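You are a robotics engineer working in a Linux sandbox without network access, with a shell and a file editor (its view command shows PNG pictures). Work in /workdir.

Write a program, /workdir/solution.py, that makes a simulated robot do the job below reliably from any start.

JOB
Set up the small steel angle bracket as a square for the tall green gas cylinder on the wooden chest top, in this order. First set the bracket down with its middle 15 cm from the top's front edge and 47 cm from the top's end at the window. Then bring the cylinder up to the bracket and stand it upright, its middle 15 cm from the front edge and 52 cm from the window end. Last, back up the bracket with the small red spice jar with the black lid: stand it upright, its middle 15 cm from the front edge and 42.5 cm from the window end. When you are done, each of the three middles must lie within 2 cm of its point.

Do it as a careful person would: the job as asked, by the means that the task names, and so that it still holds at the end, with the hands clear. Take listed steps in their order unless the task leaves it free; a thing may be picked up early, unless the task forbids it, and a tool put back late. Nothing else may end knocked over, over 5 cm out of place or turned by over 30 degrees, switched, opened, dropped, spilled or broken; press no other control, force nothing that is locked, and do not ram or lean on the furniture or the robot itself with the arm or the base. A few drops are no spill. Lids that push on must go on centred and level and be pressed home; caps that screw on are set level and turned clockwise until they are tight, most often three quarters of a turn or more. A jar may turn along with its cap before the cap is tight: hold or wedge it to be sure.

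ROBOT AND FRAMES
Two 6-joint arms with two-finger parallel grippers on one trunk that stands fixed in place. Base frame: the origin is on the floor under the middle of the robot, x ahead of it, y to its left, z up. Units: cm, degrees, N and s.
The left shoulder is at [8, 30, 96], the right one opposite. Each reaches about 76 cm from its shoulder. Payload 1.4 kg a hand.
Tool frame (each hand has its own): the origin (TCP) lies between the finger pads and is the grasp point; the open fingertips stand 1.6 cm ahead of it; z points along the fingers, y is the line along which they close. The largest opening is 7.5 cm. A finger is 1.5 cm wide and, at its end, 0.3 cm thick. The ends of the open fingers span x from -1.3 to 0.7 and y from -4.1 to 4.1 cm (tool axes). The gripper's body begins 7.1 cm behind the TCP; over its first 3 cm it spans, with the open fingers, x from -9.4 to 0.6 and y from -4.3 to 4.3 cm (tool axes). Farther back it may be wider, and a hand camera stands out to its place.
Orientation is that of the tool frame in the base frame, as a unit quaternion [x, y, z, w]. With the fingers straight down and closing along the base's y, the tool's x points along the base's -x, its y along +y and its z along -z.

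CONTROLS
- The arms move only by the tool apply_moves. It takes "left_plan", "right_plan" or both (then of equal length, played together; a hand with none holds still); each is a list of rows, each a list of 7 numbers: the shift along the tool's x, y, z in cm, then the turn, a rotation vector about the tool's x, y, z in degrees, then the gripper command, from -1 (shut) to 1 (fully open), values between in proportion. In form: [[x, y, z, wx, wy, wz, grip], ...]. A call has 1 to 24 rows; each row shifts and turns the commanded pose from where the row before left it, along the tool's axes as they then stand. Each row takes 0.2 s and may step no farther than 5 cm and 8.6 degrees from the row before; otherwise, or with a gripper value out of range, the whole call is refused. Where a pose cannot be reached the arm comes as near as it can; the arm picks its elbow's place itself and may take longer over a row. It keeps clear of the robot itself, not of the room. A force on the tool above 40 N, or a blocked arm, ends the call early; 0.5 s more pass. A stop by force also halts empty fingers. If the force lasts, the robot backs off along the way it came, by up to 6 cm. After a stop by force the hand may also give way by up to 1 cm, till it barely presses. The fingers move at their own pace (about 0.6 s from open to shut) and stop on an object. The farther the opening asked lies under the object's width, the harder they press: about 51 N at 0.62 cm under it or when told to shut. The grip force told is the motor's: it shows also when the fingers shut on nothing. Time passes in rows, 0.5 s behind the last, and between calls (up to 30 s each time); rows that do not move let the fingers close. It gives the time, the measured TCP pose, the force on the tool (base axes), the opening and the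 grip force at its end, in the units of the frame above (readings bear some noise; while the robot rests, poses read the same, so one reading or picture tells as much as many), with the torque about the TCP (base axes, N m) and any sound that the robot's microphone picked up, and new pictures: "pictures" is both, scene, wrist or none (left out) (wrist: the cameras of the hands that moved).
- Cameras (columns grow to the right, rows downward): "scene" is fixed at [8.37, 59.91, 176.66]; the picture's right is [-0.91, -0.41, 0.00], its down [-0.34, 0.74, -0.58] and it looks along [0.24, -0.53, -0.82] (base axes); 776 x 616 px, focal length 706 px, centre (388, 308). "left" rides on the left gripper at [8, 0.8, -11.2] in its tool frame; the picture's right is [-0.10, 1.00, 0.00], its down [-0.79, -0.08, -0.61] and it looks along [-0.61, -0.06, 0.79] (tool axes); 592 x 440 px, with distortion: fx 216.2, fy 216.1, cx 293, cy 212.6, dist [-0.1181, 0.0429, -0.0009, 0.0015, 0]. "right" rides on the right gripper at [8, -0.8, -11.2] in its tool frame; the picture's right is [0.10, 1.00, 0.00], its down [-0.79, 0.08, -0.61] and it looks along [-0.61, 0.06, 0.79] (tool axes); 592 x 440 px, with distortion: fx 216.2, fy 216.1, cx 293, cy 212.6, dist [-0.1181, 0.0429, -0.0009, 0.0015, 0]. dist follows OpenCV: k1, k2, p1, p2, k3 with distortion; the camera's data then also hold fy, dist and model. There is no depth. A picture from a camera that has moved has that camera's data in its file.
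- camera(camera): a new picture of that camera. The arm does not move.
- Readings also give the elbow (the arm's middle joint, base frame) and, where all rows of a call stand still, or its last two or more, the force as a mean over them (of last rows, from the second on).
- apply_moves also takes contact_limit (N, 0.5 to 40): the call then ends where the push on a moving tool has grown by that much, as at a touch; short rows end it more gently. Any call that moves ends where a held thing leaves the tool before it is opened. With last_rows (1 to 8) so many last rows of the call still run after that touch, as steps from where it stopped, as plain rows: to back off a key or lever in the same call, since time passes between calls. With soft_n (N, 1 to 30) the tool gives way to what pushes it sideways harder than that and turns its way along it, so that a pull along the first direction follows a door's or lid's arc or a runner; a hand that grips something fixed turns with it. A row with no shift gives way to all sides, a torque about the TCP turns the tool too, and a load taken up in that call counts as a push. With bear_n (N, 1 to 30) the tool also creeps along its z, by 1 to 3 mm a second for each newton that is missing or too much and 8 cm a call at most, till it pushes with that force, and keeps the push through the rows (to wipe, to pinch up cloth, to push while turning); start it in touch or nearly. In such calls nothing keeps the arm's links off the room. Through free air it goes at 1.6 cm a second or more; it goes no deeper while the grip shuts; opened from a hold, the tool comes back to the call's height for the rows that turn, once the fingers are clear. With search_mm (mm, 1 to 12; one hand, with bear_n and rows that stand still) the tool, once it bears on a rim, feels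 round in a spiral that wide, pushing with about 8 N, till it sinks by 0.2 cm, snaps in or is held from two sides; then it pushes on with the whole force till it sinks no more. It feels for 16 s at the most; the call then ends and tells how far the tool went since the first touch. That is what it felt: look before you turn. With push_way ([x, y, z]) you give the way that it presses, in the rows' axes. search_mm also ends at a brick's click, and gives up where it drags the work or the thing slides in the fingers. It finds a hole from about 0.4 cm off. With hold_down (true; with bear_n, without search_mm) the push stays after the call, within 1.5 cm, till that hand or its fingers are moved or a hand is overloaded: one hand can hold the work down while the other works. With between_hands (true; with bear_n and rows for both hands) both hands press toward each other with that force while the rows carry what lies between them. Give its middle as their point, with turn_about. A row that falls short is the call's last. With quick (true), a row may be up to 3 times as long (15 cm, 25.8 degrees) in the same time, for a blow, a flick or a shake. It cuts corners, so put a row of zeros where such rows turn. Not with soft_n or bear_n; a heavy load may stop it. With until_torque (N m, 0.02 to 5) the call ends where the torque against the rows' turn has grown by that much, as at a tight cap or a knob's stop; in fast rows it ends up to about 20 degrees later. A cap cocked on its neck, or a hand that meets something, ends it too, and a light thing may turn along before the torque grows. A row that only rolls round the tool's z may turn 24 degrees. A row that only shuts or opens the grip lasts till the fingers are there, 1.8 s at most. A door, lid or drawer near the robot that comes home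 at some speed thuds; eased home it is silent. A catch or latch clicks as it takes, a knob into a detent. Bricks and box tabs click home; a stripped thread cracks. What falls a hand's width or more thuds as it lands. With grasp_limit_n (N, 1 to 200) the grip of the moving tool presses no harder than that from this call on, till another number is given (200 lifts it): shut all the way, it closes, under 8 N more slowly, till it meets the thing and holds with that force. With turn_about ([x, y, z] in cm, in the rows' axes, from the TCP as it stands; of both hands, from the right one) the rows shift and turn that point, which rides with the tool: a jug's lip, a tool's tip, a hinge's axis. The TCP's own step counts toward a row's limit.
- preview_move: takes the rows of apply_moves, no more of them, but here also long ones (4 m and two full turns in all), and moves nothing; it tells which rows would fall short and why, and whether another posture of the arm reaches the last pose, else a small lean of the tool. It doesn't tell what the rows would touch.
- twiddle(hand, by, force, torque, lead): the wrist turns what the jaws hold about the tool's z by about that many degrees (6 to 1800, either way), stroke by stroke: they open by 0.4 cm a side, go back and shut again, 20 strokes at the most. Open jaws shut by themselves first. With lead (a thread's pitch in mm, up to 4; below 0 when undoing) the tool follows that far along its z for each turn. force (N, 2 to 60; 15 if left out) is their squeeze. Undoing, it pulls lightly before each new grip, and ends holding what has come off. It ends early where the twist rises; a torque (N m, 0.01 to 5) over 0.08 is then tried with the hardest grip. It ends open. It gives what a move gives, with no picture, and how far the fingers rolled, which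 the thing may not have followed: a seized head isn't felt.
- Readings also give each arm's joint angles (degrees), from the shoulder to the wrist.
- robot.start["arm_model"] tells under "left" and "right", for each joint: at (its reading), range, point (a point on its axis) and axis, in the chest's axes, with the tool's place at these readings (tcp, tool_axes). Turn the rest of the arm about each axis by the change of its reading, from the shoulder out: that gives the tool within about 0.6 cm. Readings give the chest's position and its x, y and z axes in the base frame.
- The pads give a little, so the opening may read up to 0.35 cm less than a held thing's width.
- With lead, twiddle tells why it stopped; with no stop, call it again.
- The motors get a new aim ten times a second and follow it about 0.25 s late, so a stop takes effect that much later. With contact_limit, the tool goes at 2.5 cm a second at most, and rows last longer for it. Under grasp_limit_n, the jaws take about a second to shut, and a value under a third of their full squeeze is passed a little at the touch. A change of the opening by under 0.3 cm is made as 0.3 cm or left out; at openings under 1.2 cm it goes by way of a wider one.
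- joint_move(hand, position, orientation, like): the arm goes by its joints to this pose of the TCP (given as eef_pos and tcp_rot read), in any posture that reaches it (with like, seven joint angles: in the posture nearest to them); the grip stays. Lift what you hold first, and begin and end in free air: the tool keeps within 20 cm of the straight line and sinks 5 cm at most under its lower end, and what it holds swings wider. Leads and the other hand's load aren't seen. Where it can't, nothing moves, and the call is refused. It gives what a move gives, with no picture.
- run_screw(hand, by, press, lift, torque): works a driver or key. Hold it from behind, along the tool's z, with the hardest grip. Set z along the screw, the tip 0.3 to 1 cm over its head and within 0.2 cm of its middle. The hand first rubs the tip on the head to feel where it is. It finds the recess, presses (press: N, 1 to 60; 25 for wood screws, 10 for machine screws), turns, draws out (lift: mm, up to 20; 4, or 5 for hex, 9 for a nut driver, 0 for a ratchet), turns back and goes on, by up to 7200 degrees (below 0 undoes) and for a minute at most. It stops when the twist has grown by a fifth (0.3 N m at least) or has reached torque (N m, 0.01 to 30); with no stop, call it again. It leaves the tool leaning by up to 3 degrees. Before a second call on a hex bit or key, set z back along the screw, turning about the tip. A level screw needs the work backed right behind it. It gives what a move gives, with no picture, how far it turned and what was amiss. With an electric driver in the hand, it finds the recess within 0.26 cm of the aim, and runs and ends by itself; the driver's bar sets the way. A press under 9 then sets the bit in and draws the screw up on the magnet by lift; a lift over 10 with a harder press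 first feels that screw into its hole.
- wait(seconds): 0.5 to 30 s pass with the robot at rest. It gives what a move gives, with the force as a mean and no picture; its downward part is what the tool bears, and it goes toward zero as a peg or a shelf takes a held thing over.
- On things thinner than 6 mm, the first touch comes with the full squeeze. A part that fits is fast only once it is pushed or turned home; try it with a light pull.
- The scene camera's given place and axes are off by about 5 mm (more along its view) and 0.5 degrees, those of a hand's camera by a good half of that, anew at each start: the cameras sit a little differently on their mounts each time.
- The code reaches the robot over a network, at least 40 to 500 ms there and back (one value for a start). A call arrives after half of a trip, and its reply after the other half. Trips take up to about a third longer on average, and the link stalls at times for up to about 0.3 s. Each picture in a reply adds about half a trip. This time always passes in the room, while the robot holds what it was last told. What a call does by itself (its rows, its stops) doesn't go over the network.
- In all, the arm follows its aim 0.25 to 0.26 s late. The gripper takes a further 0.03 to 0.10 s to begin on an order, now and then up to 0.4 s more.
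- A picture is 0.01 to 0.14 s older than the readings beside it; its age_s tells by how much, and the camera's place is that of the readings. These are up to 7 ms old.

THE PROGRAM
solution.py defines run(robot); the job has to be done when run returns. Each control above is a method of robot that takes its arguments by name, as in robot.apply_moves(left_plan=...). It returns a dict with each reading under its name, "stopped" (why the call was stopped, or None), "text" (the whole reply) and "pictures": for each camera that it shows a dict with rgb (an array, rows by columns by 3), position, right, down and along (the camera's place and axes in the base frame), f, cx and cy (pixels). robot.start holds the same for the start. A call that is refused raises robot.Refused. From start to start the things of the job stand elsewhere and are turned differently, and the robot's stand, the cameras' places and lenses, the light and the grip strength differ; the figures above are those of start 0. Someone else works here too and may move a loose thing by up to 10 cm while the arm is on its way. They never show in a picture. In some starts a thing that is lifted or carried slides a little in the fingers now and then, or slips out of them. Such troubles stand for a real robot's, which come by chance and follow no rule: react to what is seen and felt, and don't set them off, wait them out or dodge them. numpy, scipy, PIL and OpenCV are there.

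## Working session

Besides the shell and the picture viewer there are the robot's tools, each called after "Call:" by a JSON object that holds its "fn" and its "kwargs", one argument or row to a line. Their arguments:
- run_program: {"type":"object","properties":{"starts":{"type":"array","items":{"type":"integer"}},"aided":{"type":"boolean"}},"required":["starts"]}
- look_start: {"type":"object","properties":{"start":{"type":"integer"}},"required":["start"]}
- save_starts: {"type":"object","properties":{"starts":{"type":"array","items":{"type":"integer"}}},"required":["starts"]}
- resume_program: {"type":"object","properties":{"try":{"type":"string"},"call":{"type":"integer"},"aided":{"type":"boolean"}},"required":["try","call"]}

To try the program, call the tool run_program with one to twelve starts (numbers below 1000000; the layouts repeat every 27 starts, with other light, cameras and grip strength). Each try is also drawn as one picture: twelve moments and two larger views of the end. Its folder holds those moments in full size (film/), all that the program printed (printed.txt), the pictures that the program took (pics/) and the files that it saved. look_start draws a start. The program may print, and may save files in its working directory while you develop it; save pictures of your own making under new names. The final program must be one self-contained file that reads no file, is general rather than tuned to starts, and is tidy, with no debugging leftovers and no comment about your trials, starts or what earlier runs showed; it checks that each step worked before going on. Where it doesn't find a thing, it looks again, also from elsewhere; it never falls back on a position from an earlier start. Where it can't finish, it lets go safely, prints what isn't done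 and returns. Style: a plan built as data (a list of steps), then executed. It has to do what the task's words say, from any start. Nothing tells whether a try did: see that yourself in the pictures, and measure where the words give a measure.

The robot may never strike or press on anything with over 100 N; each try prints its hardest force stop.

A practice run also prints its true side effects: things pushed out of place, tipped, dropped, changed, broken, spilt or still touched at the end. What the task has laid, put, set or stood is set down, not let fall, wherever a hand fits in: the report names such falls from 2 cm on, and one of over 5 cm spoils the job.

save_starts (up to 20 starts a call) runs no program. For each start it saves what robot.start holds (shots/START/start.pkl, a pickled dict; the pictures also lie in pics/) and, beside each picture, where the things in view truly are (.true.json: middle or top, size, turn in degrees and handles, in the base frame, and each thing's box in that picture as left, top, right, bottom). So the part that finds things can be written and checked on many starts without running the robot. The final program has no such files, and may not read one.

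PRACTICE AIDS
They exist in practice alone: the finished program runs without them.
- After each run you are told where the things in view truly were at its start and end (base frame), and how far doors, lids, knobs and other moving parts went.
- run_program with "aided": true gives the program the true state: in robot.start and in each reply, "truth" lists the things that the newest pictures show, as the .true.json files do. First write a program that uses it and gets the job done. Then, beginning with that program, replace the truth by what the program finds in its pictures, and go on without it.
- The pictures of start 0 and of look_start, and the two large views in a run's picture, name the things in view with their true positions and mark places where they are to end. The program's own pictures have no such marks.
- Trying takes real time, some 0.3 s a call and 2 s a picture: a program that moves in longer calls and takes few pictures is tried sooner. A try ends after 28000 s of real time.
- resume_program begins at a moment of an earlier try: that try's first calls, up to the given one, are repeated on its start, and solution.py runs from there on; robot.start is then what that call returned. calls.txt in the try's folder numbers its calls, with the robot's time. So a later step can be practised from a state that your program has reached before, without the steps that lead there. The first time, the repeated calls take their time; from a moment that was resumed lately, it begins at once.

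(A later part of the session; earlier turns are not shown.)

View /tmp/m3.png

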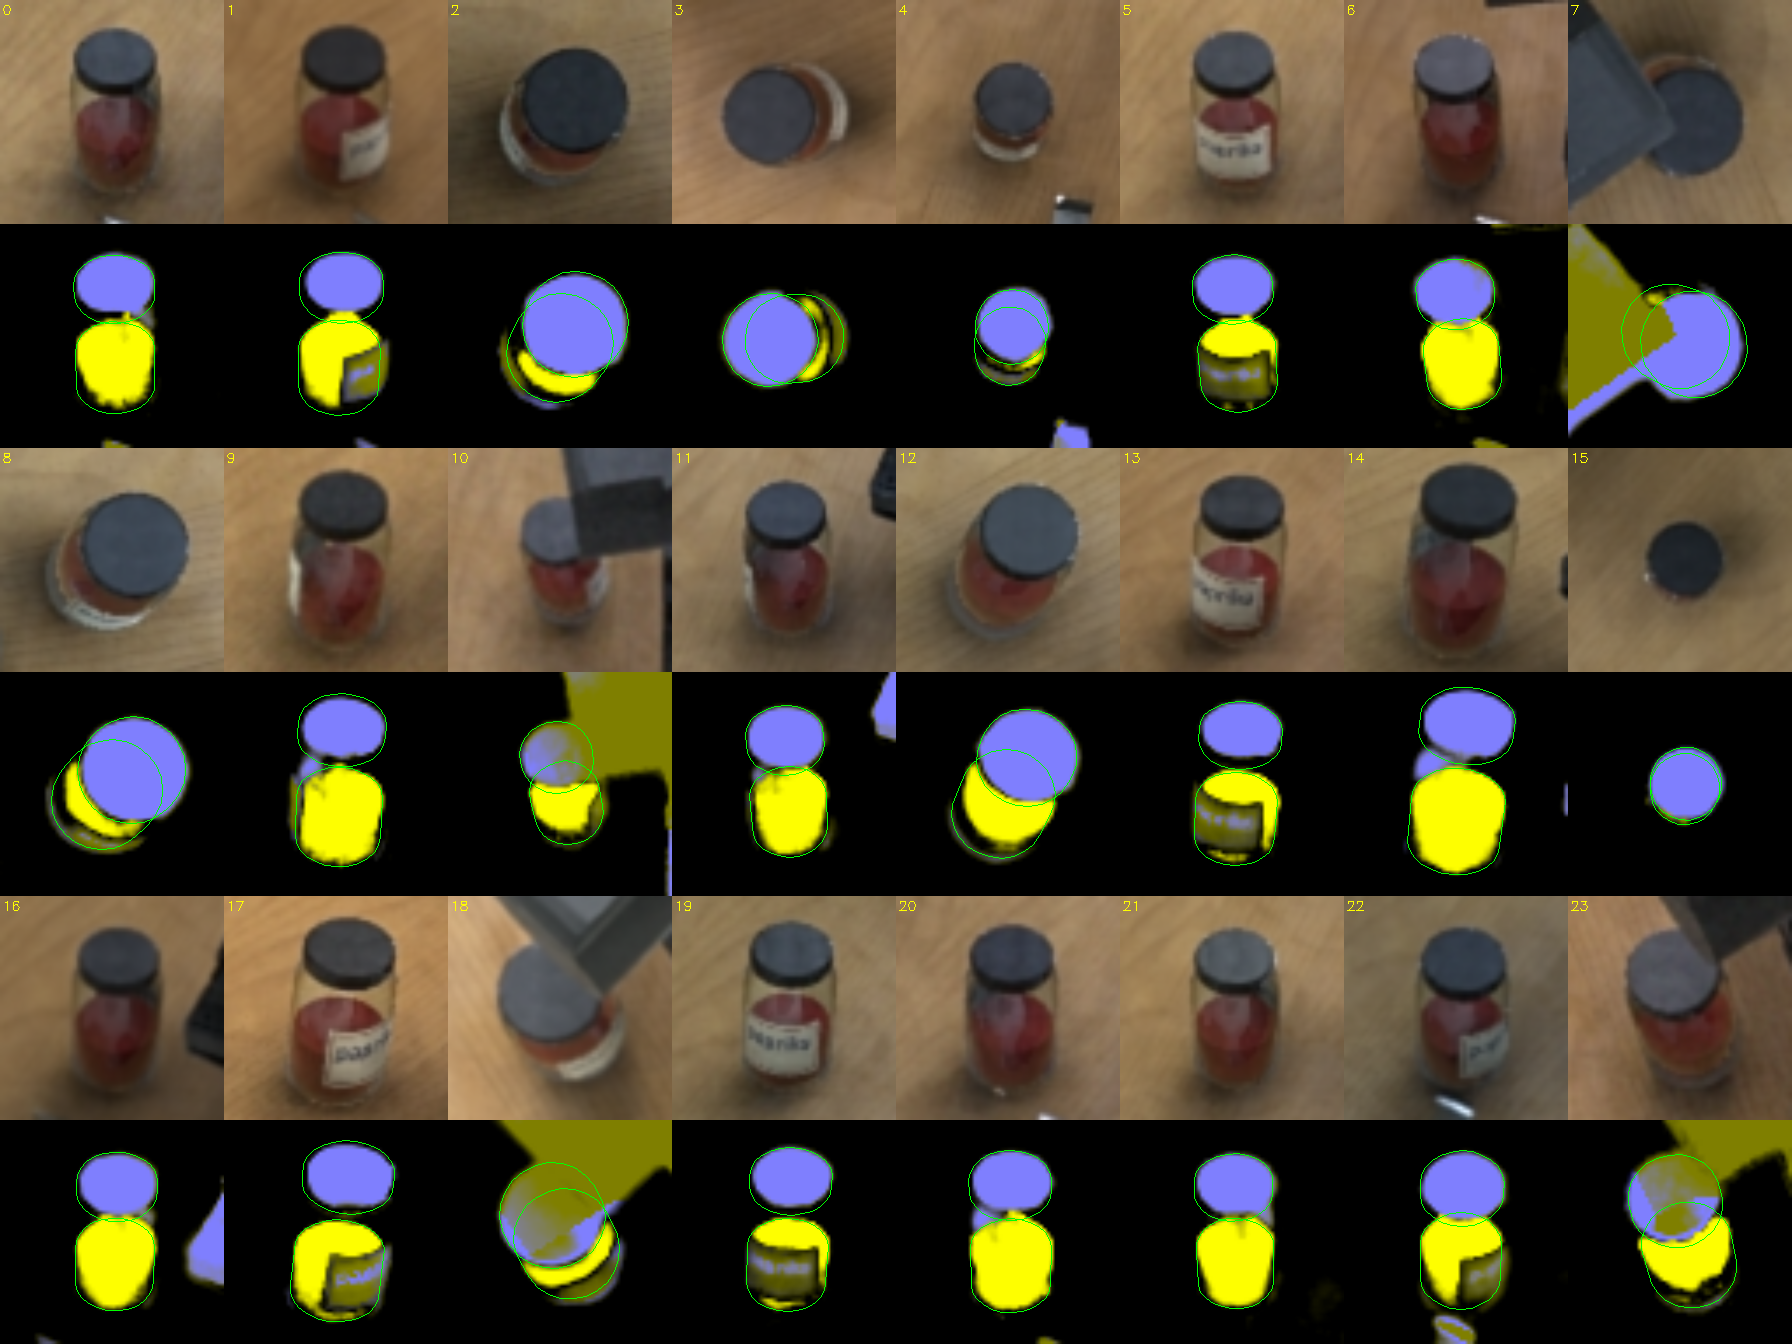

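```bash
cd /workdir/dev; wc -l src/*; cat src/1_shapes.py src/2_arm.py
```

```text
  201 src/1_shapes.py
  146 src/2_arm.py
  213 src/3_view.py
  222 src/4_sight.py
  170 src/5_plan.py
  277 src/6_work.py
 1229 total
"""Set up the angle bracket, the gas cylinder and the spice jar in a row on the chest top.

The scene camera measures the top's edges and the things on it. The hand cameras measure
where the hands truly are. Each thing is carried low over the top, set down, and measured
again. Units are cm, degrees and N; poses are 4 x 4 matrices.
"""

import itertools
from dataclasses import dataclass, replace

import cv2
import numpy as np
from scipy.optimize import least_squares, minimize
from scipy.spatial.transform import Rotation

TOP_Z, TOP_DEPTH, TOP_LENGTH, TOP_THICKNESS = 88.5, 37.0, 102.0, 2.4
UP = np.array([0.0, 0.0, 1.0])
FULL_OPENING = 7.5


class Trouble(Exception):
    """A step did not go as planned."""


# ---------------------------------------------------------------- geometry

def frame(place=(0, 0, 0), turn=(0, 0, 0)):
    """The pose at a place, turned by a rotation vector."""
    pose = np.eye(4)
    pose[:3, :3] = cv2.Rodrigues(np.radians(np.asarray(turn, float)))[0]
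    pose[:3, 3] = place
    return pose


def inverse(pose):
    return np.linalg.inv(pose)


def placed(pose, points):
    return points @ pose[:3, :3].T + pose[:3, 3]


def turn_of(pose):
    return Rotation.from_matrix(pose[:3, :3]).as_rotvec(degrees=True)


def nudged(pose, shift=(0, 0, 0), turn=(0, 0, 0)):
    """The pose shifted along the base's axes and turned about its own origin."""
    result = frame(turn=turn) @ pose
    result[:3, 3] = pose[:3, 3] + shift
    return result


def difference(start, end):
    """The shift and the turn with which nudged() takes start to end."""
    return end[:3, 3] - start[:3, 3], turn_of(end @ inverse(start))


def apart(first, second):
    """The distance and the angle between two poses."""
    return tuple(np.linalg.norm(part) for part in difference(first, second))


def between(start, end, step, turn_step):
    """Poses on the straight way from start to end, without the start."""
    shift, turn = difference(start, end)
    count = int(max(np.linalg.norm(shift) / step, np.linalg.norm(turn) / turn_step)) + 1
    return [nudged(start, shift * k / count, turn * k / count) for k in range(1, count + 1)]


def through(start, waypoints, step, turn_step):
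    return [pose for leg in zip([start] + waypoints, waypoints) for pose in between(*leg, step, turn_step)]


def bearing(vector):
    return np.degrees(np.arctan2(vector[1], vector[0]))


def wrapped(angle, period=360):
    return (angle + period / 2) % period - period / 2


def tool_pose(place, heading, tilt):
    """Fingers that close horizontally and lean by tilt from straight down toward heading."""
    return frame(place, (0, 0, heading)) @ frame(turn=(0, 180 - tilt, 0))


def ramp(value, low, high):
    return np.clip((value - low) / (high - low), 0, 1).astype(np.float32)


def lathe(*profile):
    """Points of a round solid about z from its (height, radius) pairs."""
    angles = np.linspace(0, 2 * np.pi, 24, endpoint=False)
    return np.array([[r * np.cos(a), r * np.sin(a), z] for z, r in profile for a in angles])


def box(xs, ys, zs):
    return np.array(list(itertools.product(xs, ys, zs)), float)


def wedge(first, second, spacing=1.2):
    """Points that fill the solid between two rectangles, each given as (xs, ys, z)."""
    def cuts(ends):
        return np.linspace(0, 1, int(np.abs(np.diff(ends)).max() / spacing) + 2)

    xs, ys, zs = (np.array(pair, float) for pair in zip(first, second))
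    u, v, w = (part.ravel() for part in np.meshgrid(cuts(xs), cuts(ys), cuts(zs)))
    x, y = (np.outer(1 - w, ends[0]) + np.outer(w, ends[1]) for ends in (xs, ys))
    return np.c_[x[:, 0] * (1 - u) + x[:, 1] * u, y[:, 0] * (1 - v) + y[:, 1] * v,
                 zs[0] * (1 - w) + zs[1] * w]


def block(xs, ys, zs, spacing=1.2):
    return wedge((xs, ys, zs[0]), (xs, ys, zs[1]), spacing)


# ---------------------------------------------------------------- shapes

@dataclass(frozen=True, eq=False)
class Shape:
    """A thing about its middle, with z up when it stands."""
    name: str
    height: float
    weight: float
    core: tuple     # half sides of a rectangle; grown by the radius, it is the footprint
    radius: float
    parts: tuple    # (colour, corner points) of the convex parts that show, the most telling first
    solids: tuple   # corner points of the convex solids that it fills

    @property
    def round(self):
        return not any(self.core)


_CYLINDER_BODY = lathe((-9.7, 2.65), (-9.3, 2.85), (5.3, 2.85), (7.9, 1.05))
_CYLINDER_VALVE = lathe((7.9, 0.85), (9.7, 0.85))
_BRACKET_FOOT = box((-1.5, 1.5), (-1, 1), (-1.5, -1.3))
_BRACKET_LEG = box((-1.5, -1.3), (-1, 1), (-1.5, 1.5))
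_KNOB_HEAD = lathe((-1.3, 1.0), (-0.7, 1.5), (-0.1, 1.0))
_KNOB_STEM = lathe((-0.1, 0.7), (1.3, 0.7))

CYLINDER = Shape("gas cylinder", 19.4, 6.4, (0, 0), 2.9,
                 parts=(("green", _CYLINDER_BODY), ("brass", _CYLINDER_VALVE)),
                 solids=(_CYLINDER_BODY, _CYLINDER_VALVE))
JAR = Shape("spice jar", 7.5, 0.8, (0, 0), 2.2,
            parts=(("red", lathe((-3.15, 1.93), (-0.7, 1.93))),
                   ("black", lathe((2.95, 1.92), (3.7, 1.92)))),
            solids=(lathe((-3.75, 2.2), (2.2, 2.2), (3.75, 1.95)),))
BRACKET = Shape("angle bracket", 3.0, 0.15, (1.5, 1.0), 0.0,
                parts=(("steel", _BRACKET_FOOT), ("mirror", _BRACKET_LEG)),
                solids=(_BRACKET_FOOT, _BRACKET_LEG))
KNOB = Shape("wooden knob", 2.6, 0.1, (0, 0), 1.5,
             parts=(("pale", _KNOB_HEAD), ("pale", _KNOB_STEM)),
             solids=(_KNOB_HEAD, _KNOB_STEM))

# A finger's sections from its tip backward: x range, thickness, z.
FINGER = (((-0.9, 0.5), 0.35, 1.5), ((-2.6, 0.5), 0.8, -1.1),
          ((-7.6, 0.5), 2.65, -5.1), ((-7.6, 0.5), 2.65, -6.6))
FINGER_PIECES = [wedge((xs, (0.05, t), z), (next_xs, (0.05, next_t), next_z))
                 for (xs, t, z), (next_xs, next_t, next_z) in zip(FINGER, FINGER[1:])]
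HAND_BODY = [block((-9.4, 0.6), (-4.3, 4.3), (-6.6, -9.5), 2.0),
             block((-7.4, -1.4), (-3.0, 3.0), (-9.0, -20.0), 3.0)]
HAND_CAMERA = [block((7.0, 10.6), (-2.2, 2.2), (-10.4, -14.0), 2.0),
               block((-1.4, 7.0), (-1.3, 1.3), (-12.0, -13.4), 2.0)]


def hand_pieces(opening, camera=True):
    """The hand's convex pieces as points in the tool frame."""
    fingers = [(piece + (0, opening / 2, 0)) * (1, side, 1)
               for piece in FINGER_PIECES for side in (1, -1)]
    return fingers + HAND_BODY + (HAND_CAMERA if camera else [])


def standing(shape, spot, yaw=0.0):
    return frame((spot[0], spot[1], TOP_Z + shape.height / 2), (0, 0, yaw))


def body(shape, pose):
    return [placed(pose, solid) for solid in shape.solids]


def lean(pose):
    """The angle by which a thing is off upright."""
    return np.degrees(np.arccos(np.clip(pose[2, 2], -1, 1)))


def underside(shape, pose):
    """How far the thing's lowest point is above the top."""
    return np.concatenate(body(shape, pose))[:, 2].min() - TOP_Z


def gap(points, shape, pose):
    """The least distance from the points to the envelope of a thing."""
    local = (points - pose[:3, 3]) @ pose[:3, :3]
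    across = np.hypot(*np.maximum(np.abs(local[:, :2]) - shape.core, 0).T) - shape.radius
    along = np.abs(local[:, 2]) - shape.height / 2
    outside = np.hypot(np.maximum(across, 0), np.maximum(along, 0))
    return (outside + np.minimum(np.maximum(across, along), 0)).min()


# ---------------------------------------------------------------- arm model

class Arm:
    """One arm's kinematics, with what pictures have told about its reading errors.

    The error terms are six fixed joint offsets, a shift of the whole arm, and six terms
    of joint play that hold only from one look to the next.
    """

    JOINTS = [0, 1, 3, 4, 5, 6]
    ERROR_SPREAD = np.array([0.7, 0.7, 0.7, 3.0, 2.5, 2.5, 2.0, 2.0, 1.0])
    PLAY_SPREAD = np.array([0.15, 0.2, 0.2, 0.5, 0.4, 0.4])
    STIFFNESS = np.array([140, 140, 140, 17.5, 17.5, 17.5])   # N cm for a degree
    FRICTION = np.array([0.2, 0.5, 0.55, 0.35, 0.25, 0.3])    # degrees of command that it swallows

    def __init__(self, side, start):
        model, chest = start["arm_model"][side], np.array(start["chest position"])
        self.side = side
        self.zero = np.array(model["at"])[self.JOINTS]
        self.limits = np.array(model["range"])[self.JOINTS]
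        self.points = np.array(model["point"])[self.JOINTS] + chest
        self.axes = np.array(model["axis"])[self.JOINTS]
        self.tool = frame(model["tcp"] + chest)
        self.tool[:3, :3] = Rotation.from_matrix(np.transpose(model["tool_axes"])).as_matrix()
        self.errors, self.measured = np.zeros(15), False
        self.doubt = np.diag(np.r_[self.ERROR_SPREAD, self.PLAY_SPREAD] ** 2)
        self.grip = 1.0                # the gripper's command
        self.held = self.hold = None   # the thing in the fingers and its pose in the tool frame
        self.read(start)
        self.reset_command()
        self.mount = inverse(self.reading) @ camera_pose(start["pictures"][side])

    def read(self, reply):
        self.joints = np.array(reply[f"{self.side}_joint angles"])[self.JOINTS]
        self.opening = reply[f"{self.side}_width"]
        self.reading = self.chain(self.joints)[0]

    def reset_command(self):
        self.command = self.joints               # the joint angles last commanded
        self.load, self.bias = 0.0, np.zeros(6)  # the weight and the other lag that they make up for

    def chain(self, joints):
        """The tool's pose and each joint's point and axis, free of errors."""
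        motion, points, axes = np.eye(4), [], []
        for point, axis, angle in zip(self.points, self.axes, joints - self.zero):
            points.append(placed(motion, point))
            axes.append(motion[:3, :3] @ axis)
            swing = frame(turn=axis * angle)
            swing[:3, 3] = point - swing[:3, :3] @ point
            motion = motion @ swing
        return motion @ self.tool, np.array(points), np.array(axes)

    def true_chain(self, joints):
        tool, points, axes = self.chain(joints + self.errors[:6] + self.errors[9:])
        return nudged(tool, self.errors[6:9]), points + self.errors[6:9], axes

    @property
    def pose(self):
        """Where the tool truly is."""
        return self.true_chain(self.joints)[0]

    @staticmethod
    def jacobian(place, points, axes):
        return np.r_[np.radians(np.cross(axes, place - points)).T, axes.T]

    def solve(self, pose, seed=None):
        """The joint readings that truly put the tool at the pose, or None."""
        joints = self.zero if seed is None else seed
        weights = np.repeat([1.0, 0.35], 3)
        for _ in range(30):
            tool, points, axes = self.true_chain(joints)
            miss = np.concatenate(difference(tool, pose)) * weights
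            if np.linalg.norm(miss) < 0.02:
                return joints
            slopes = self.jacobian(tool[:3, 3], points, axes) * weights[:, None]
            step = np.linalg.solve(slopes.T @ slopes + 2e-4 * np.eye(6), slopes.T @ miss)
            joints = np.clip(joints + step * min(1, 25 / np.abs(step).max()), *self.limits.T)
        return None

    def sag(self, joints):
        """How far the load bends the soft joints."""
        tool, points, axes = self.chain(joints)
        middle = (tool @ self.hold if self.held else tool)[:3, 3]
        return np.sum(np.cross(middle - points, UP * self.load) * axes, 1) / self.STIFFNESS

    def commands(self, poses):
        """The joint commands that lead the tool through true poses despite sag and friction."""
        lag = self.command - self.joints - self.sag(self.joints) - self.bias
        friction = np.clip(lag, -self.FRICTION, self.FRICTION)
        self.bias = self.bias + lag - friction
        joints, commands = self.joints, []
        for pose in poses:
            before, joints = joints, self.solve(pose, joints)
            if joints is None:
                raise Trouble(f"the {self.side} hand cannot reach its aim")
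            friction = np.clip(friction + 5 * (joints - before), -self.FRICTION, self.FRICTION)
            commands.append(joints + self.sag(joints) + self.bias + friction)
        return commands

    def bear(self, load):
        """The joint commands with which the arm takes up or gives off a load where it is."""
        self.load, self.bias = load, np.zeros(6)
        return list(np.linspace(self.command, self.joints + self.sag(self.joints), 5)[1:])

    def slack(self, joints):
        """How many degrees the joints have to spare; negative where the camera meets the arm."""
        tool, points, _ = self.chain(joints)
        upper_arm = np.r_[np.linspace(points[0], points[1], 3), np.linspace(points[1], points[2], 9)]
        if np.linalg.norm(upper_arm - placed(tool, HAND_CAMERA[0].mean(0)), axis=1).min() < 7:
            return -1.0
        spare = np.minimum(joints - self.limits[:, 0], self.limits[:, 1] - joints)
        return min(spare.min(), joints[2] - 20)

    def links(self, joints):
        """The upper arm, the forearm and the wrist as points."""
        _, points, axes = self.true_chain(joints)
        cube = box(*[(-3.3, 3.3)] * 3)
        motor = points[4] + np.outer((-5, 5), axes[4])
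        return [(np.linspace(a, b, 8)[:, None] + cube).reshape(-1, 3)
                for a, b in (points[1:3], points[2:4], points[3:5], motor)]

    def pieces(self, whole):
        """Convex pieces of the hand where it truly is; if whole, with its camera and the arm."""
        pose = self.pose
        hand = [placed(pose, piece) for piece in hand_pieces(self.opening, whole)]
        return hand + (self.links(self.joints) if whole else [])

    def expect(self):
        """The hand camera's likely pose, its doubt, and how the error terms move it."""
        self.errors[9:] = self.doubt[9:] = self.doubt[:, 9:] = 0
        self.doubt[9:, 9:] = np.diag((self.PLAY_SPREAD * (3 if self.held is CYLINDER else 1)) ** 2)
        tool, points, axes = self.true_chain(self.joints)
        camera = tool @ self.mount
        by_joints = self.jacobian(camera[:3, 3], points, axes)
        slopes = np.c_[by_joints, np.eye(6)[:, :3], by_joints]
        return camera, slopes @ self.doubt @ slopes.T, slopes

    def learn(self, slopes, correction, doubt_left):
        """Takes a measured correction of the camera's pose into the error terms."""
        doubt = slopes @ self.doubt @ slopes.T
        gain = self.doubt @ slopes.T @ np.linalg.inv(doubt)
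        self.errors += gain @ correction
        self.doubt -= gain @ (doubt - doubt_left) @ gain.T
        self.measured = True
```

```bash
cd /workdir/dev; cat src/3_view.py
```

```text
# ---------------------------------------------------------------- pictures

def camera_pose(picture):
    pose = frame(picture["position"])
    axes = np.c_[picture["right"], picture["down"], picture["along"]]
    pose[:3, :3] = Rotation.from_matrix(axes).as_matrix()
    return pose


def sample(image, pixels):
    """The image's values at a two-dimensional array of pixels; zero beyond its border."""
    return cv2.remap(image, pixels.astype(np.float32), None, cv2.INTER_LINEAR)


class View:
    """A picture free of distortion, with its camera's pose and its colours sorted out."""

    def __init__(self, picture):
        self.pose = camera_pose(picture)
        self.focus = np.array([picture["f"], picture.get("fy", picture["f"])])
        self.centre = np.array([picture["cx"], picture["cy"]])
        rgb = np.asarray(picture["rgb"], np.float32)
        self.free = np.ones(rgb.shape[:2], np.float32)
        if picture.get("dist") is not None:
            lens = np.r_[np.c_[np.diag(self.focus), self.centre], [[0, 0, 1]]]
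            rgb, self.free = (cv2.undistort(image, lens, np.asarray(picture["dist"], float))
                              for image in (rgb, self.free))
        self.rgb = cv2.GaussianBlur(rgb, (0, 0), 0.6)

        # Hues count from the wood's own hue, which cancels the camera's colour cast.
        red, light, blue = np.moveaxis(np.log(self.rgb + 6), 2, 0)
        red, blue = red - light, blue - light
        wooden = (red - blue > 0.3) & (red > 0.05) & (blue < -0.15)
        if wooden.any():
            red, blue, light = (part - np.median(part[wooden]) for part in (red, blue, light))
        green = -red - 0.62 * blue
        self.light, self.grey = light, blue - red
        self.plain = ramp(np.abs(green), 0.24, 0.14)
        self.colours = {
            "wood": ramp(self.grey, 0.48, 0.2) * self.plain,
            "green": ramp(green, 0.1, 0.22) * ramp(red, -0.1, -0.18),
            "brass": ramp(blue, -0.06, -0.18) * ramp(green, 0.06, 0.13),
            "red": ramp(green, -0.12, -0.3),
            "dark": ramp(light, -0.15, -0.5) * ramp(self.grey, 0.15, 0.35) * self.plain,
        }

    def project(self, points, pose=None):
        """The pixels and the depths of points."""
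        pose = self.pose if pose is None else pose
        local = (points - pose[:3, 3]) @ pose[:3, :3]
        depth = local[..., 2]
        return local[..., :2] / np.maximum(depth, 0.5)[..., None] * self.focus + self.centre, depth

    def at(self, image, points):
        """What an image of this view holds at a two-dimensional array of points."""
        pixels, depth = self.project(points)
        return sample(image, pixels) * (depth > 2)

    def cover(self, pieces, margin=0):
        """The mask of the pixels that convex pieces cover, grown by margin pixels."""
        mask = np.zeros(self.free.shape, np.uint8)
        for points in pieces:
            pixels, depth = self.project(points)
            if np.count_nonzero(depth > 1) > 2:
                cv2.fillConvexPoly(mask, cv2.convexHull(np.rint(pixels[depth > 1]).astype(np.int32)), 1)
        grow = cv2.dilate if margin > 0 else cv2.erode
        disc = cv2.getStructuringElement(cv2.MORPH_ELLIPSE, (2 * abs(margin) + 1,) * 2)
        return grow(mask, disc).astype(np.float32)

    def weigh(self, top):
        """For each part's colour, how each pixel speaks for it (up to 1) or against it (-1)."""
        self.on_top = on_top = self.cover([top.surface], -1)
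        wood = self.colours["wood"] * on_top * self.free + 1e-4
        share = cv2.blur(wood, (35, 35))
        grey, light = (part - cv2.blur(part * wood, (35, 35)) / share for part in (self.grey, self.light))
        steel = ramp(grey, 0.12, 0.42) * self.plain
        mirror = np.maximum(ramp(grey, 0.06, 0.24), ramp(np.abs(light), 0.1, 0.34)) * self.plain
        black = np.where(on_top, ramp(grey, 0.2, 0.5) * ramp(light, 0.35, 0.1), ramp(self.light, -0.4, -0.8))
        soft = cv2.GaussianBlur(np.log(self.rgb + 6), (0, 0), 1.0)
        steepness = np.sqrt(np.sum(np.square(np.gradient(soft, axis=(0, 1))), 0).mean(2))
        edge = ramp(steepness, 0.02, 0.045) * ramp(steepness / (cv2.dilate(steepness, np.ones((5, 5))) + 1e-6), 0.2, 0.9)
        self.evidence = {
            "green": 2 * self.colours["green"] - 1,
            "brass": 2 * self.colours["brass"] - 1,
            "red": self.colours["red"] - self.colours["wood"],
            "black": 2 * black * self.plain - 1,
            "steel": (2 * steel - 1) * on_top,
            "mirror": (1.4 * mirror - 0.4) * on_top,
            "edge": 2 * edge - 1,
            "pale": (3 * ramp(light, 0.1, 0.24) * self.colours["wood"] - 0.3) * on_top,
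        }

    def match(self, shape, pose, free):
        """For each part of a thing, the picture's evidence and its area in sight and in all.

        A part that mirrors the wood also counts by the edges along its outline.
        """
        parts = [(colour, *self.project(placed(pose, points))) for colour, points in shape.parts]
        left, totals = 1.0, np.zeros((len(parts), 3))
        corners = np.concatenate([pixels for _, pixels, _ in parts])
        low = np.maximum(corners.min(0).astype(int) - 2, 0)
        high = np.minimum(corners.max(0).astype(int) + 4, free.shape[::-1])
        if min(depth.min() for _, _, depth in parts) < 2 or (high <= low).any():
            return totals
        stride = int(np.sqrt(np.prod(high - low)) / 70) + 1
        window = np.s_[low[1]:high[1]:stride, low[0]:high[0]:stride]
        rows, columns = (np.arange(s.start, s.stop, stride, dtype=np.float32) for s in window)
        for index, (colour, pixels, _) in sorted(enumerate(parts), key=lambda part: part[1][2].mean()):
            hull = cv2.convexHull(pixels.astype(np.float32))[:, 0]
            sides = np.roll(hull, -1, 0) - hull
            sides /= np.hypot(*sides.T)[:, None] + 1e-9
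            inside = ((sides[:, :1] * (rows - hull[:, 1:]))[:, :, None]
                      - (sides[:, 1:] * (columns - hull[:, :1]))[:, None, :]).min(0)
            face = np.clip(0.5 + inside / stride, 0, 1) * left
            left, cues = left - face, {colour: face}
            if colour == "mirror":
                rim = np.clip(2 - np.abs(inside), 0, 1)
                cues = {"edge": rim, colour: face * min(1, 0.7 * rim.sum() / (face.sum() + 1))}
            for cue, mask in cues.items():
                seen = mask * free[window]
                totals[index] += (seen * self.evidence[cue][window]).sum(), seen.sum(), mask.sum()
        return totals * stride ** 2

    def outline(self, points, pose):
        """A convex solid's outline: points on it, and for each a point a little farther inside."""
        pixels, depth = self.project(points, pose)
        if depth.min() < 2:
            return points[:0], points[:0], points[:0]
        order = cv2.convexHull(pixels.astype(np.float32), returnPoints=False)[:, 0]
        order = np.r_[order, order[0]]
        way = np.r_[0, np.cumsum(np.linalg.norm(np.diff(pixels[order], axis=0), axis=1))]
        stops = np.linspace(0, way[-1], int(np.clip(way[-1] / 5, 12, 60)), endpoint=False)
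        here, onward = (np.stack([np.interp(s, way, column) for column in points[order].T], 1)
                        for s in (stops, stops + 0.5))
        return here, onward, np.broadcast_to(points.mean(0), here.shape)

    def find_edges(self, colour, outline, pose, reach):
        """Looks across an outline for the colour's border; gives points, pixels and normals."""
        (here, depth), (onward, _), (inner, _) = (self.project(points, pose) for points in outline)
        normals = (onward - here)[:, ::-1] * (1, -1)
        normals *= np.sign(np.sum(normals * (here - inner), 1))[:, None]
        normals /= np.hypot(*normals.T)[:, None] + 1e-9

        def across(offsets):
            return here[:, None] + offsets[..., None] * normals[:, None]

        line = across(np.arange(-reach - 3, reach + 4))
        windows, free = (np.lib.stride_tricks.sliding_window_view(sample(image, line), 7, axis=1)
                         for image in (self.colours[colour], self.free))
        drop = windows @ np.array([1, 1, 1, 0, -1, -1, -1]) / 3 * free.min(2)
        best = np.argmax(drop - 0.1 * np.abs(np.linspace(-1, 1, 2 * reach + 1)), 1)
        fine = (best - reach)[:, None] + np.arange(-2.5, 2.6, 0.5)
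        shades = sample(self.rgb, across(fine))
        steepness = np.sum((shades[:, 2:] - shades[:, :-2]) ** 2, 2)
        steepness = np.maximum(steepness - 0.4 * steepness.max(1, keepdims=True), 1e-6)
        offsets = np.sum(steepness * fine[:, 1:-1], 1) / steepness.sum(1)
        found = (depth > 2) & (drop[np.arange(len(best)), best] > 0.4)
        return outline[0][found], (here + offsets[:, None] * normals)[found], normals[found]

    def align(self, outlines, doubt, reaches):
        """Corrects the camera's pose until known outlines lie on the picture's edges.

        outlines(pose) gives (colour, outline) pairs. Returns the correction, the doubt
        that is left of it, and the number of edge points that fit.
        """
        start, correction = self.pose, np.zeros(6)
        prior = np.linalg.cholesky(np.linalg.inv(doubt)).T
        for reach in reaches:
            edges = [self.find_edges(colour, outline, self.pose, reach)
                     for colour, outline in outlines(self.pose) if len(outline[0])]
            points, pixels, normals = (np.concatenate(part) for part in zip(*edges))

            def misses(trial):
                moved = self.project(points, nudged(start, trial[:3], trial[3:]))[0]
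                return np.sum((moved - pixels) * normals, 1)

            def costs(trial):
                miss = misses(trial) / max(0.7, reach / 6)
                return np.r_[0.5 * np.sign(miss) * np.sqrt(np.log1p(miss ** 2)), prior @ trial]

            fit = least_squares(costs, correction, max_nfev=15)
            correction = fit.x
            self.pose = nudged(start, correction[:3], correction[3:])
        fitting = np.count_nonzero(np.abs(misses(correction)) < 1.2)
        return correction, np.linalg.inv(fit.jac.T @ fit.jac), fitting


class Top:
    """The chest top, by the corner where its front edge meets its end at the window."""

    def __init__(self, corner):
        self.corner = np.array([corner[0], corner[1], TOP_Z])
        self.surface = self.corner + block((0, TOP_DEPTH), (0, TOP_LENGTH), (0, 0), 3.0)

    def point(self, from_front, from_window):
        return self.corner[:2] + (from_front, from_window)

    def outline(self, pose):
        """The wood's border as seen from the pose, in the form of View.outline."""
        corners = self.corner + np.array([(0, 0, 0), (TOP_DEPTH, 0, 0),
                                          (TOP_DEPTH, TOP_LENGTH, 0), (0, TOP_LENGTH, 0)])
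        sides = []
        for start, end in zip(corners, np.roll(corners, -1, 0)):
            length = np.linalg.norm(end - start)
            along = (end - start) / length
            inward = np.cross(UP, along)
            edge = start + np.arange(1.5, length - 1, 1.25)[:, None] * along
            side_shows = (pose[:3, 3] - start) @ inward < 0
            border = edge - UP * TOP_THICKNESS * side_shows
            sides.append((border, border + 0.1 * along, edge + 0.5 * inward))
        return tuple(np.concatenate(part) for part in zip(*sides))
```

```bash
cd /workdir/dev; cat src/4_sight.py
```

```text
def level_grid(xs, ys, spacing):
    """Points in the top's plane, as rows along x and columns along y."""
    x, y = np.meshgrid(np.arange(*xs, spacing), np.arange(*ys, spacing), indexing="ij")
    return np.stack([x, y, np.full_like(x, TOP_Z)], 2)


def peaks(heat, count, apart):
    """The indices of the highest positive spots of a map."""
    tops = np.argwhere((heat == cv2.dilate(heat, np.ones((apart, apart)))) & (heat > 0))
    return sorted(map(tuple, tops), key=lambda spot: -heat[spot])[:count]


@dataclass
class Sighting:
    """A pose of a thing and how well the pictures bear it out."""
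    pose: np.ndarray
    evidence: float   # pixels that speak for it, less those against it
    telling: float    # the same for its most telling part, in the best view
    area: float       # its pixels that nothing hides
    share: float      # how much of it is in sight in the best view

    @property
    def in_sight(self):
        return self.share > 0.25

    @property
    def good(self):
        return self.in_sight and self.evidence > max(12, 0.2 * self.area)

    @property
    def likely(self):
        return self.in_sight and self.evidence > max(12, 0.05 * self.area)

    @property
    def refuted(self):
        return self.in_sight and self.evidence < -max(12, 0.4 * self.area)


class Sight:
    """What the cameras have told of the top, the things on it and the arms.

    All places count in the frame of the scene camera as fitted to the top's edges.
    """

    SCENE_DOUBT = np.eye(6)
    MOUNT_DOUBT = np.diag(np.array([0.3, 0.3, 0.2, 0.3, 0.3, 0.3]) ** 2)

    def __init__(self, arms):
        self.arms = arms
        self.top = self.scene_pose = None
        self.poses = {}     # the last known pose of each thing
        self.seen = set()   # the things that the latest look has borne out

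    def open_view(self, name, picture):
        """A view in which the robot is masked."""
        view = View(picture)
        if name in self.arms:
            view.pose = self.arms[name].pose @ self.arms[name].mount
        elif self.scene_pose is not None:
            view.pose = self.scene_pose
        for side, arm in self.arms.items():
            margin = 3 if side == name else 2 if arm.measured else 12
            view.free *= 1 - view.cover(arm.pieces(whole=side != name), margin)
        return view

    def find_top(self, picture):
        """Finds the top and fits the scene camera to it; tells whether that worked."""
        view, spacing = self.open_view("scene", picture), 0.25
        grid = level_grid((10, 110), (-90, 90), spacing)
        wood = view.at((2 * view.colours["wood"] - 1) * view.free, grid)
        slab = np.ones((round(TOP_DEPTH / spacing), round(TOP_LENGTH / spacing)), np.float32)
        for spot in peaks(cv2.matchTemplate(wood, slab, cv2.TM_CCORR), 1, 3):
            top = Top(grid[spot])
            fitting = view.align(lambda pose: [("wood", top.outline(pose))],
                                 self.SCENE_DOUBT, (25, 12, 6, 4, 3))[2]
            if fitting >= 50:
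                self.top, self.scene_pose = top, view.pose
        return self.top is not None

    def fit_mount(self, side, picture):
        """Corrects the hand camera's place on the hand by the fingers that it sees."""
        arm, view = self.arms[side], View(picture)
        view.pose = arm.mount
        fingers = hand_pieces(arm.opening)[:4]
        fitting = view.align(lambda pose: [("dark", view.outline(piece, pose)) for piece in fingers],
                             self.MOUNT_DOUBT, (8, 5, 3))[2]
        if fitting >= 25:
            arm.mount = view.pose

    def fit_arm(self, side, picture):
        """Measures where a hand truly is from the top's edges and the things on it."""
        arm = self.arms[side]
        view = self.open_view(side, picture)
        free = view.free
        view.pose, doubt, slopes = arm.expect()
        if arm.held:
            view.free = free * (1 - view.cover(body(arm.held, arm.pose @ arm.hold), 6))
        marks = [("dark" if colour == "black" else colour, placed(self.poses[shape], points))
                 for shape in (CYLINDER, JAR) if shape in self.seen for colour, points in shape.parts]

        def outlines(pose):
            return [("wood", self.top.outline(pose)),
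                    *((colour, view.outline(points, pose)) for colour, points in marks)]

        reaches = (20, 10, 5, 3) if arm.measured else (40, 25, 12, 6, 4, 3)
        correction, doubt_left, fitting = view.align(outlines, doubt, reaches)
        if fitting >= 20:
            arm.learn(slopes, correction, doubt_left)
        view.pose, view.free = arm.pose @ arm.mount, free
        return view

    def look(self, pictures, shapes):
        """Looks for these things in a scene picture and hand pictures of one moment."""
        holders = [arm for arm in self.arms.values() if arm.held]
        self.poses.update({arm.held: arm.pose @ arm.hold for arm in holders})
        loose = [shape for shape in shapes if all(arm.held is not shape for arm in holders)]
        scene = self.open_view("scene", pictures["scene"])
        scene.weigh(self.top)
        self.seen = {shape for shape in loose if shape in (CYLINDER, JAR) and self.locate(shape, [scene])}
        views = [self.fit_arm(side, pictures[side]) for side in self.arms if side in pictures]
        views.append(self.open_view("scene", pictures["scene"]))
        for view in views:
            view.weigh(self.top)
        for arm in holders:
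            self.locate_held(arm, views)
        self.seen = {shape for shape in loose if self.locate(shape, views)}

    def others(self, shape):
        return {other: pose for other, pose in self.poses.items() if other is not shape}

    def unhidden(self, view, shape, pose=None):
        """The pixels free of the robot and of other things; given a pose, of nearer things."""
        def distance(place):
            return np.linalg.norm(place[:2, 3] - view.pose[:2, 3])

        solids = [solid for other, place in self.others(shape).items() for solid in body(other, place)
                  if pose is None or distance(place) < distance(pose)]
        return view.free * (1 - view.cover(solids, 1))

    def fit(self, shape, views, pose_of, steps=(), known=True):
        """The best Sighting among the poses pose_of(*values), with values starting at zero.

        A known pose is given up only as far as the pictures clearly speak for another.
        """
        values = np.zeros(len(steps))
        frees = [self.unhidden(view, shape, pose_of(*values) if known else None) for view in views]

        def matches(trial):
            pose = pose_of(*trial)
            return np.array([view.match(shape, pose, free) for view, free in zip(views, frees)])

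        if steps:
            pull = known * (6 + 0.5 * np.sqrt(matches(values)[..., 1].sum()))
            options = dict(initial_simplex=np.r_[[values], np.eye(len(steps))], xatol=0.05, fatol=1)
            values = minimize(lambda units: pull * np.linalg.norm(units) - matches(units * steps)[..., 0].sum(),
                              values, method="Nelder-Mead", options=options).x * steps
        evidence, area, whole = matches(values).T
        return Sighting(pose_of(*values), evidence.sum(), evidence[0].max(), area.sum(),
                        (area.sum(0) / (whole.sum(0) + 1)).max())

    def fit_standing(self, shape, views, pose, known):
        """The best Sighting of a thing on the top near the pose."""
        if shape.round:
            return self.fit(shape, views, lambda x, y: nudged(pose, (x, y, 0)), (0.4, 0.4), known)
        return self.fit(shape, views, lambda x, y, yaw: nudged(pose, (x, y, 0), (0, 0, yaw)),
                        (0.3, 0.3, 15), known)

    def stands_alone(self, shape, views, pose):
        """Whether a thing here is clear of the others; a small one needs bare wood around it."""
        def wood_around(view):
            ring = (view.cover(solids, 7) - view.cover(solids, 3)) * view.on_top
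            return (ring * view.free * view.colours["wood"]).sum() / (ring.sum() + 1)

        solids = body(shape, pose)
        points = np.vstack([*solids, pose[:3, 3]])
        return (all(gap(points, *other) > -0.5 for other in self.others(shape).items())
                and (shape in (CYLINDER, JAR) or max(map(wood_around, views)) > 0.7))

    def search(self, shape, views):
        """The good Sightings of a thing at the likeliest spots of the whole top."""
        x, y, _ = self.top.corner
        grid, heat = level_grid((x, x + TOP_DEPTH), (y, y + TOP_LENGTH), 0.25), 0
        for view, (colour, points) in itertools.product(views, shape.parts):
            image = view.evidence[colour] * self.unhidden(view, shape)
            height = points[:, 2].mean() + shape.height / 2
            size = int(4 * np.ptp(points[:, 1]))
            heat = heat + cv2.blur(view.at(image + 0.6 * np.abs(image), grid + UP * height), (size, size))
        yaws = (0,) if shape.round else range(0, 360, 45)
        sightings = [self.fit_standing(shape, views, standing(shape, grid[spot], yaw), known=False)
                     for spot in peaks(heat, 3, 17) for yaw in yaws]
        return [sighting for sighting in sightings if sighting.good and sighting.telling > 15
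                and self.stands_alone(shape, views, sighting.pose)]

    def locate(self, shape, views):
        """Finds a thing where it was, or else anywhere on the top; tells whether it is seen."""
        last, gone = self.poses.get(shape), True
        if last is not None:
            before = self.fit(shape, views, lambda: last)
            if not before.in_sight:
                return False
            near = self.fit_standing(shape, views, last, known=True)
            if near.likely and apart(last, near.pose)[0] < 0.8:
                self.poses[shape] = near.pose
                return True
            gone = before.evidence < 0
        sightings = [sighting for sighting in self.search(shape, views)
                     if gone or apart(last, sighting.pose)[0] < 4]
        if sightings:
            self.poses[shape] = max(sightings, key=lambda sighting: sighting.evidence).pose
        elif last is not None and before.refuted:
            del self.poses[shape]
        return bool(sightings)

    def locate_held(self, arm, views):
        """Measures how a thing has slid between the fingers, if it is large enough to tell."""
        tool, hold = arm.pose, arm.hold
        if arm.held.round:
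            sighting = self.fit(arm.held, views, lambda x, z, turn: tool @ frame((x, 0, z), (0, turn, 0)) @ hold,
                                (0.3, 0.3, 2))
            if sighting.good:
                arm.hold = inverse(tool) @ sighting.pose
        self.poses[arm.held] = tool @ arm.hold
```

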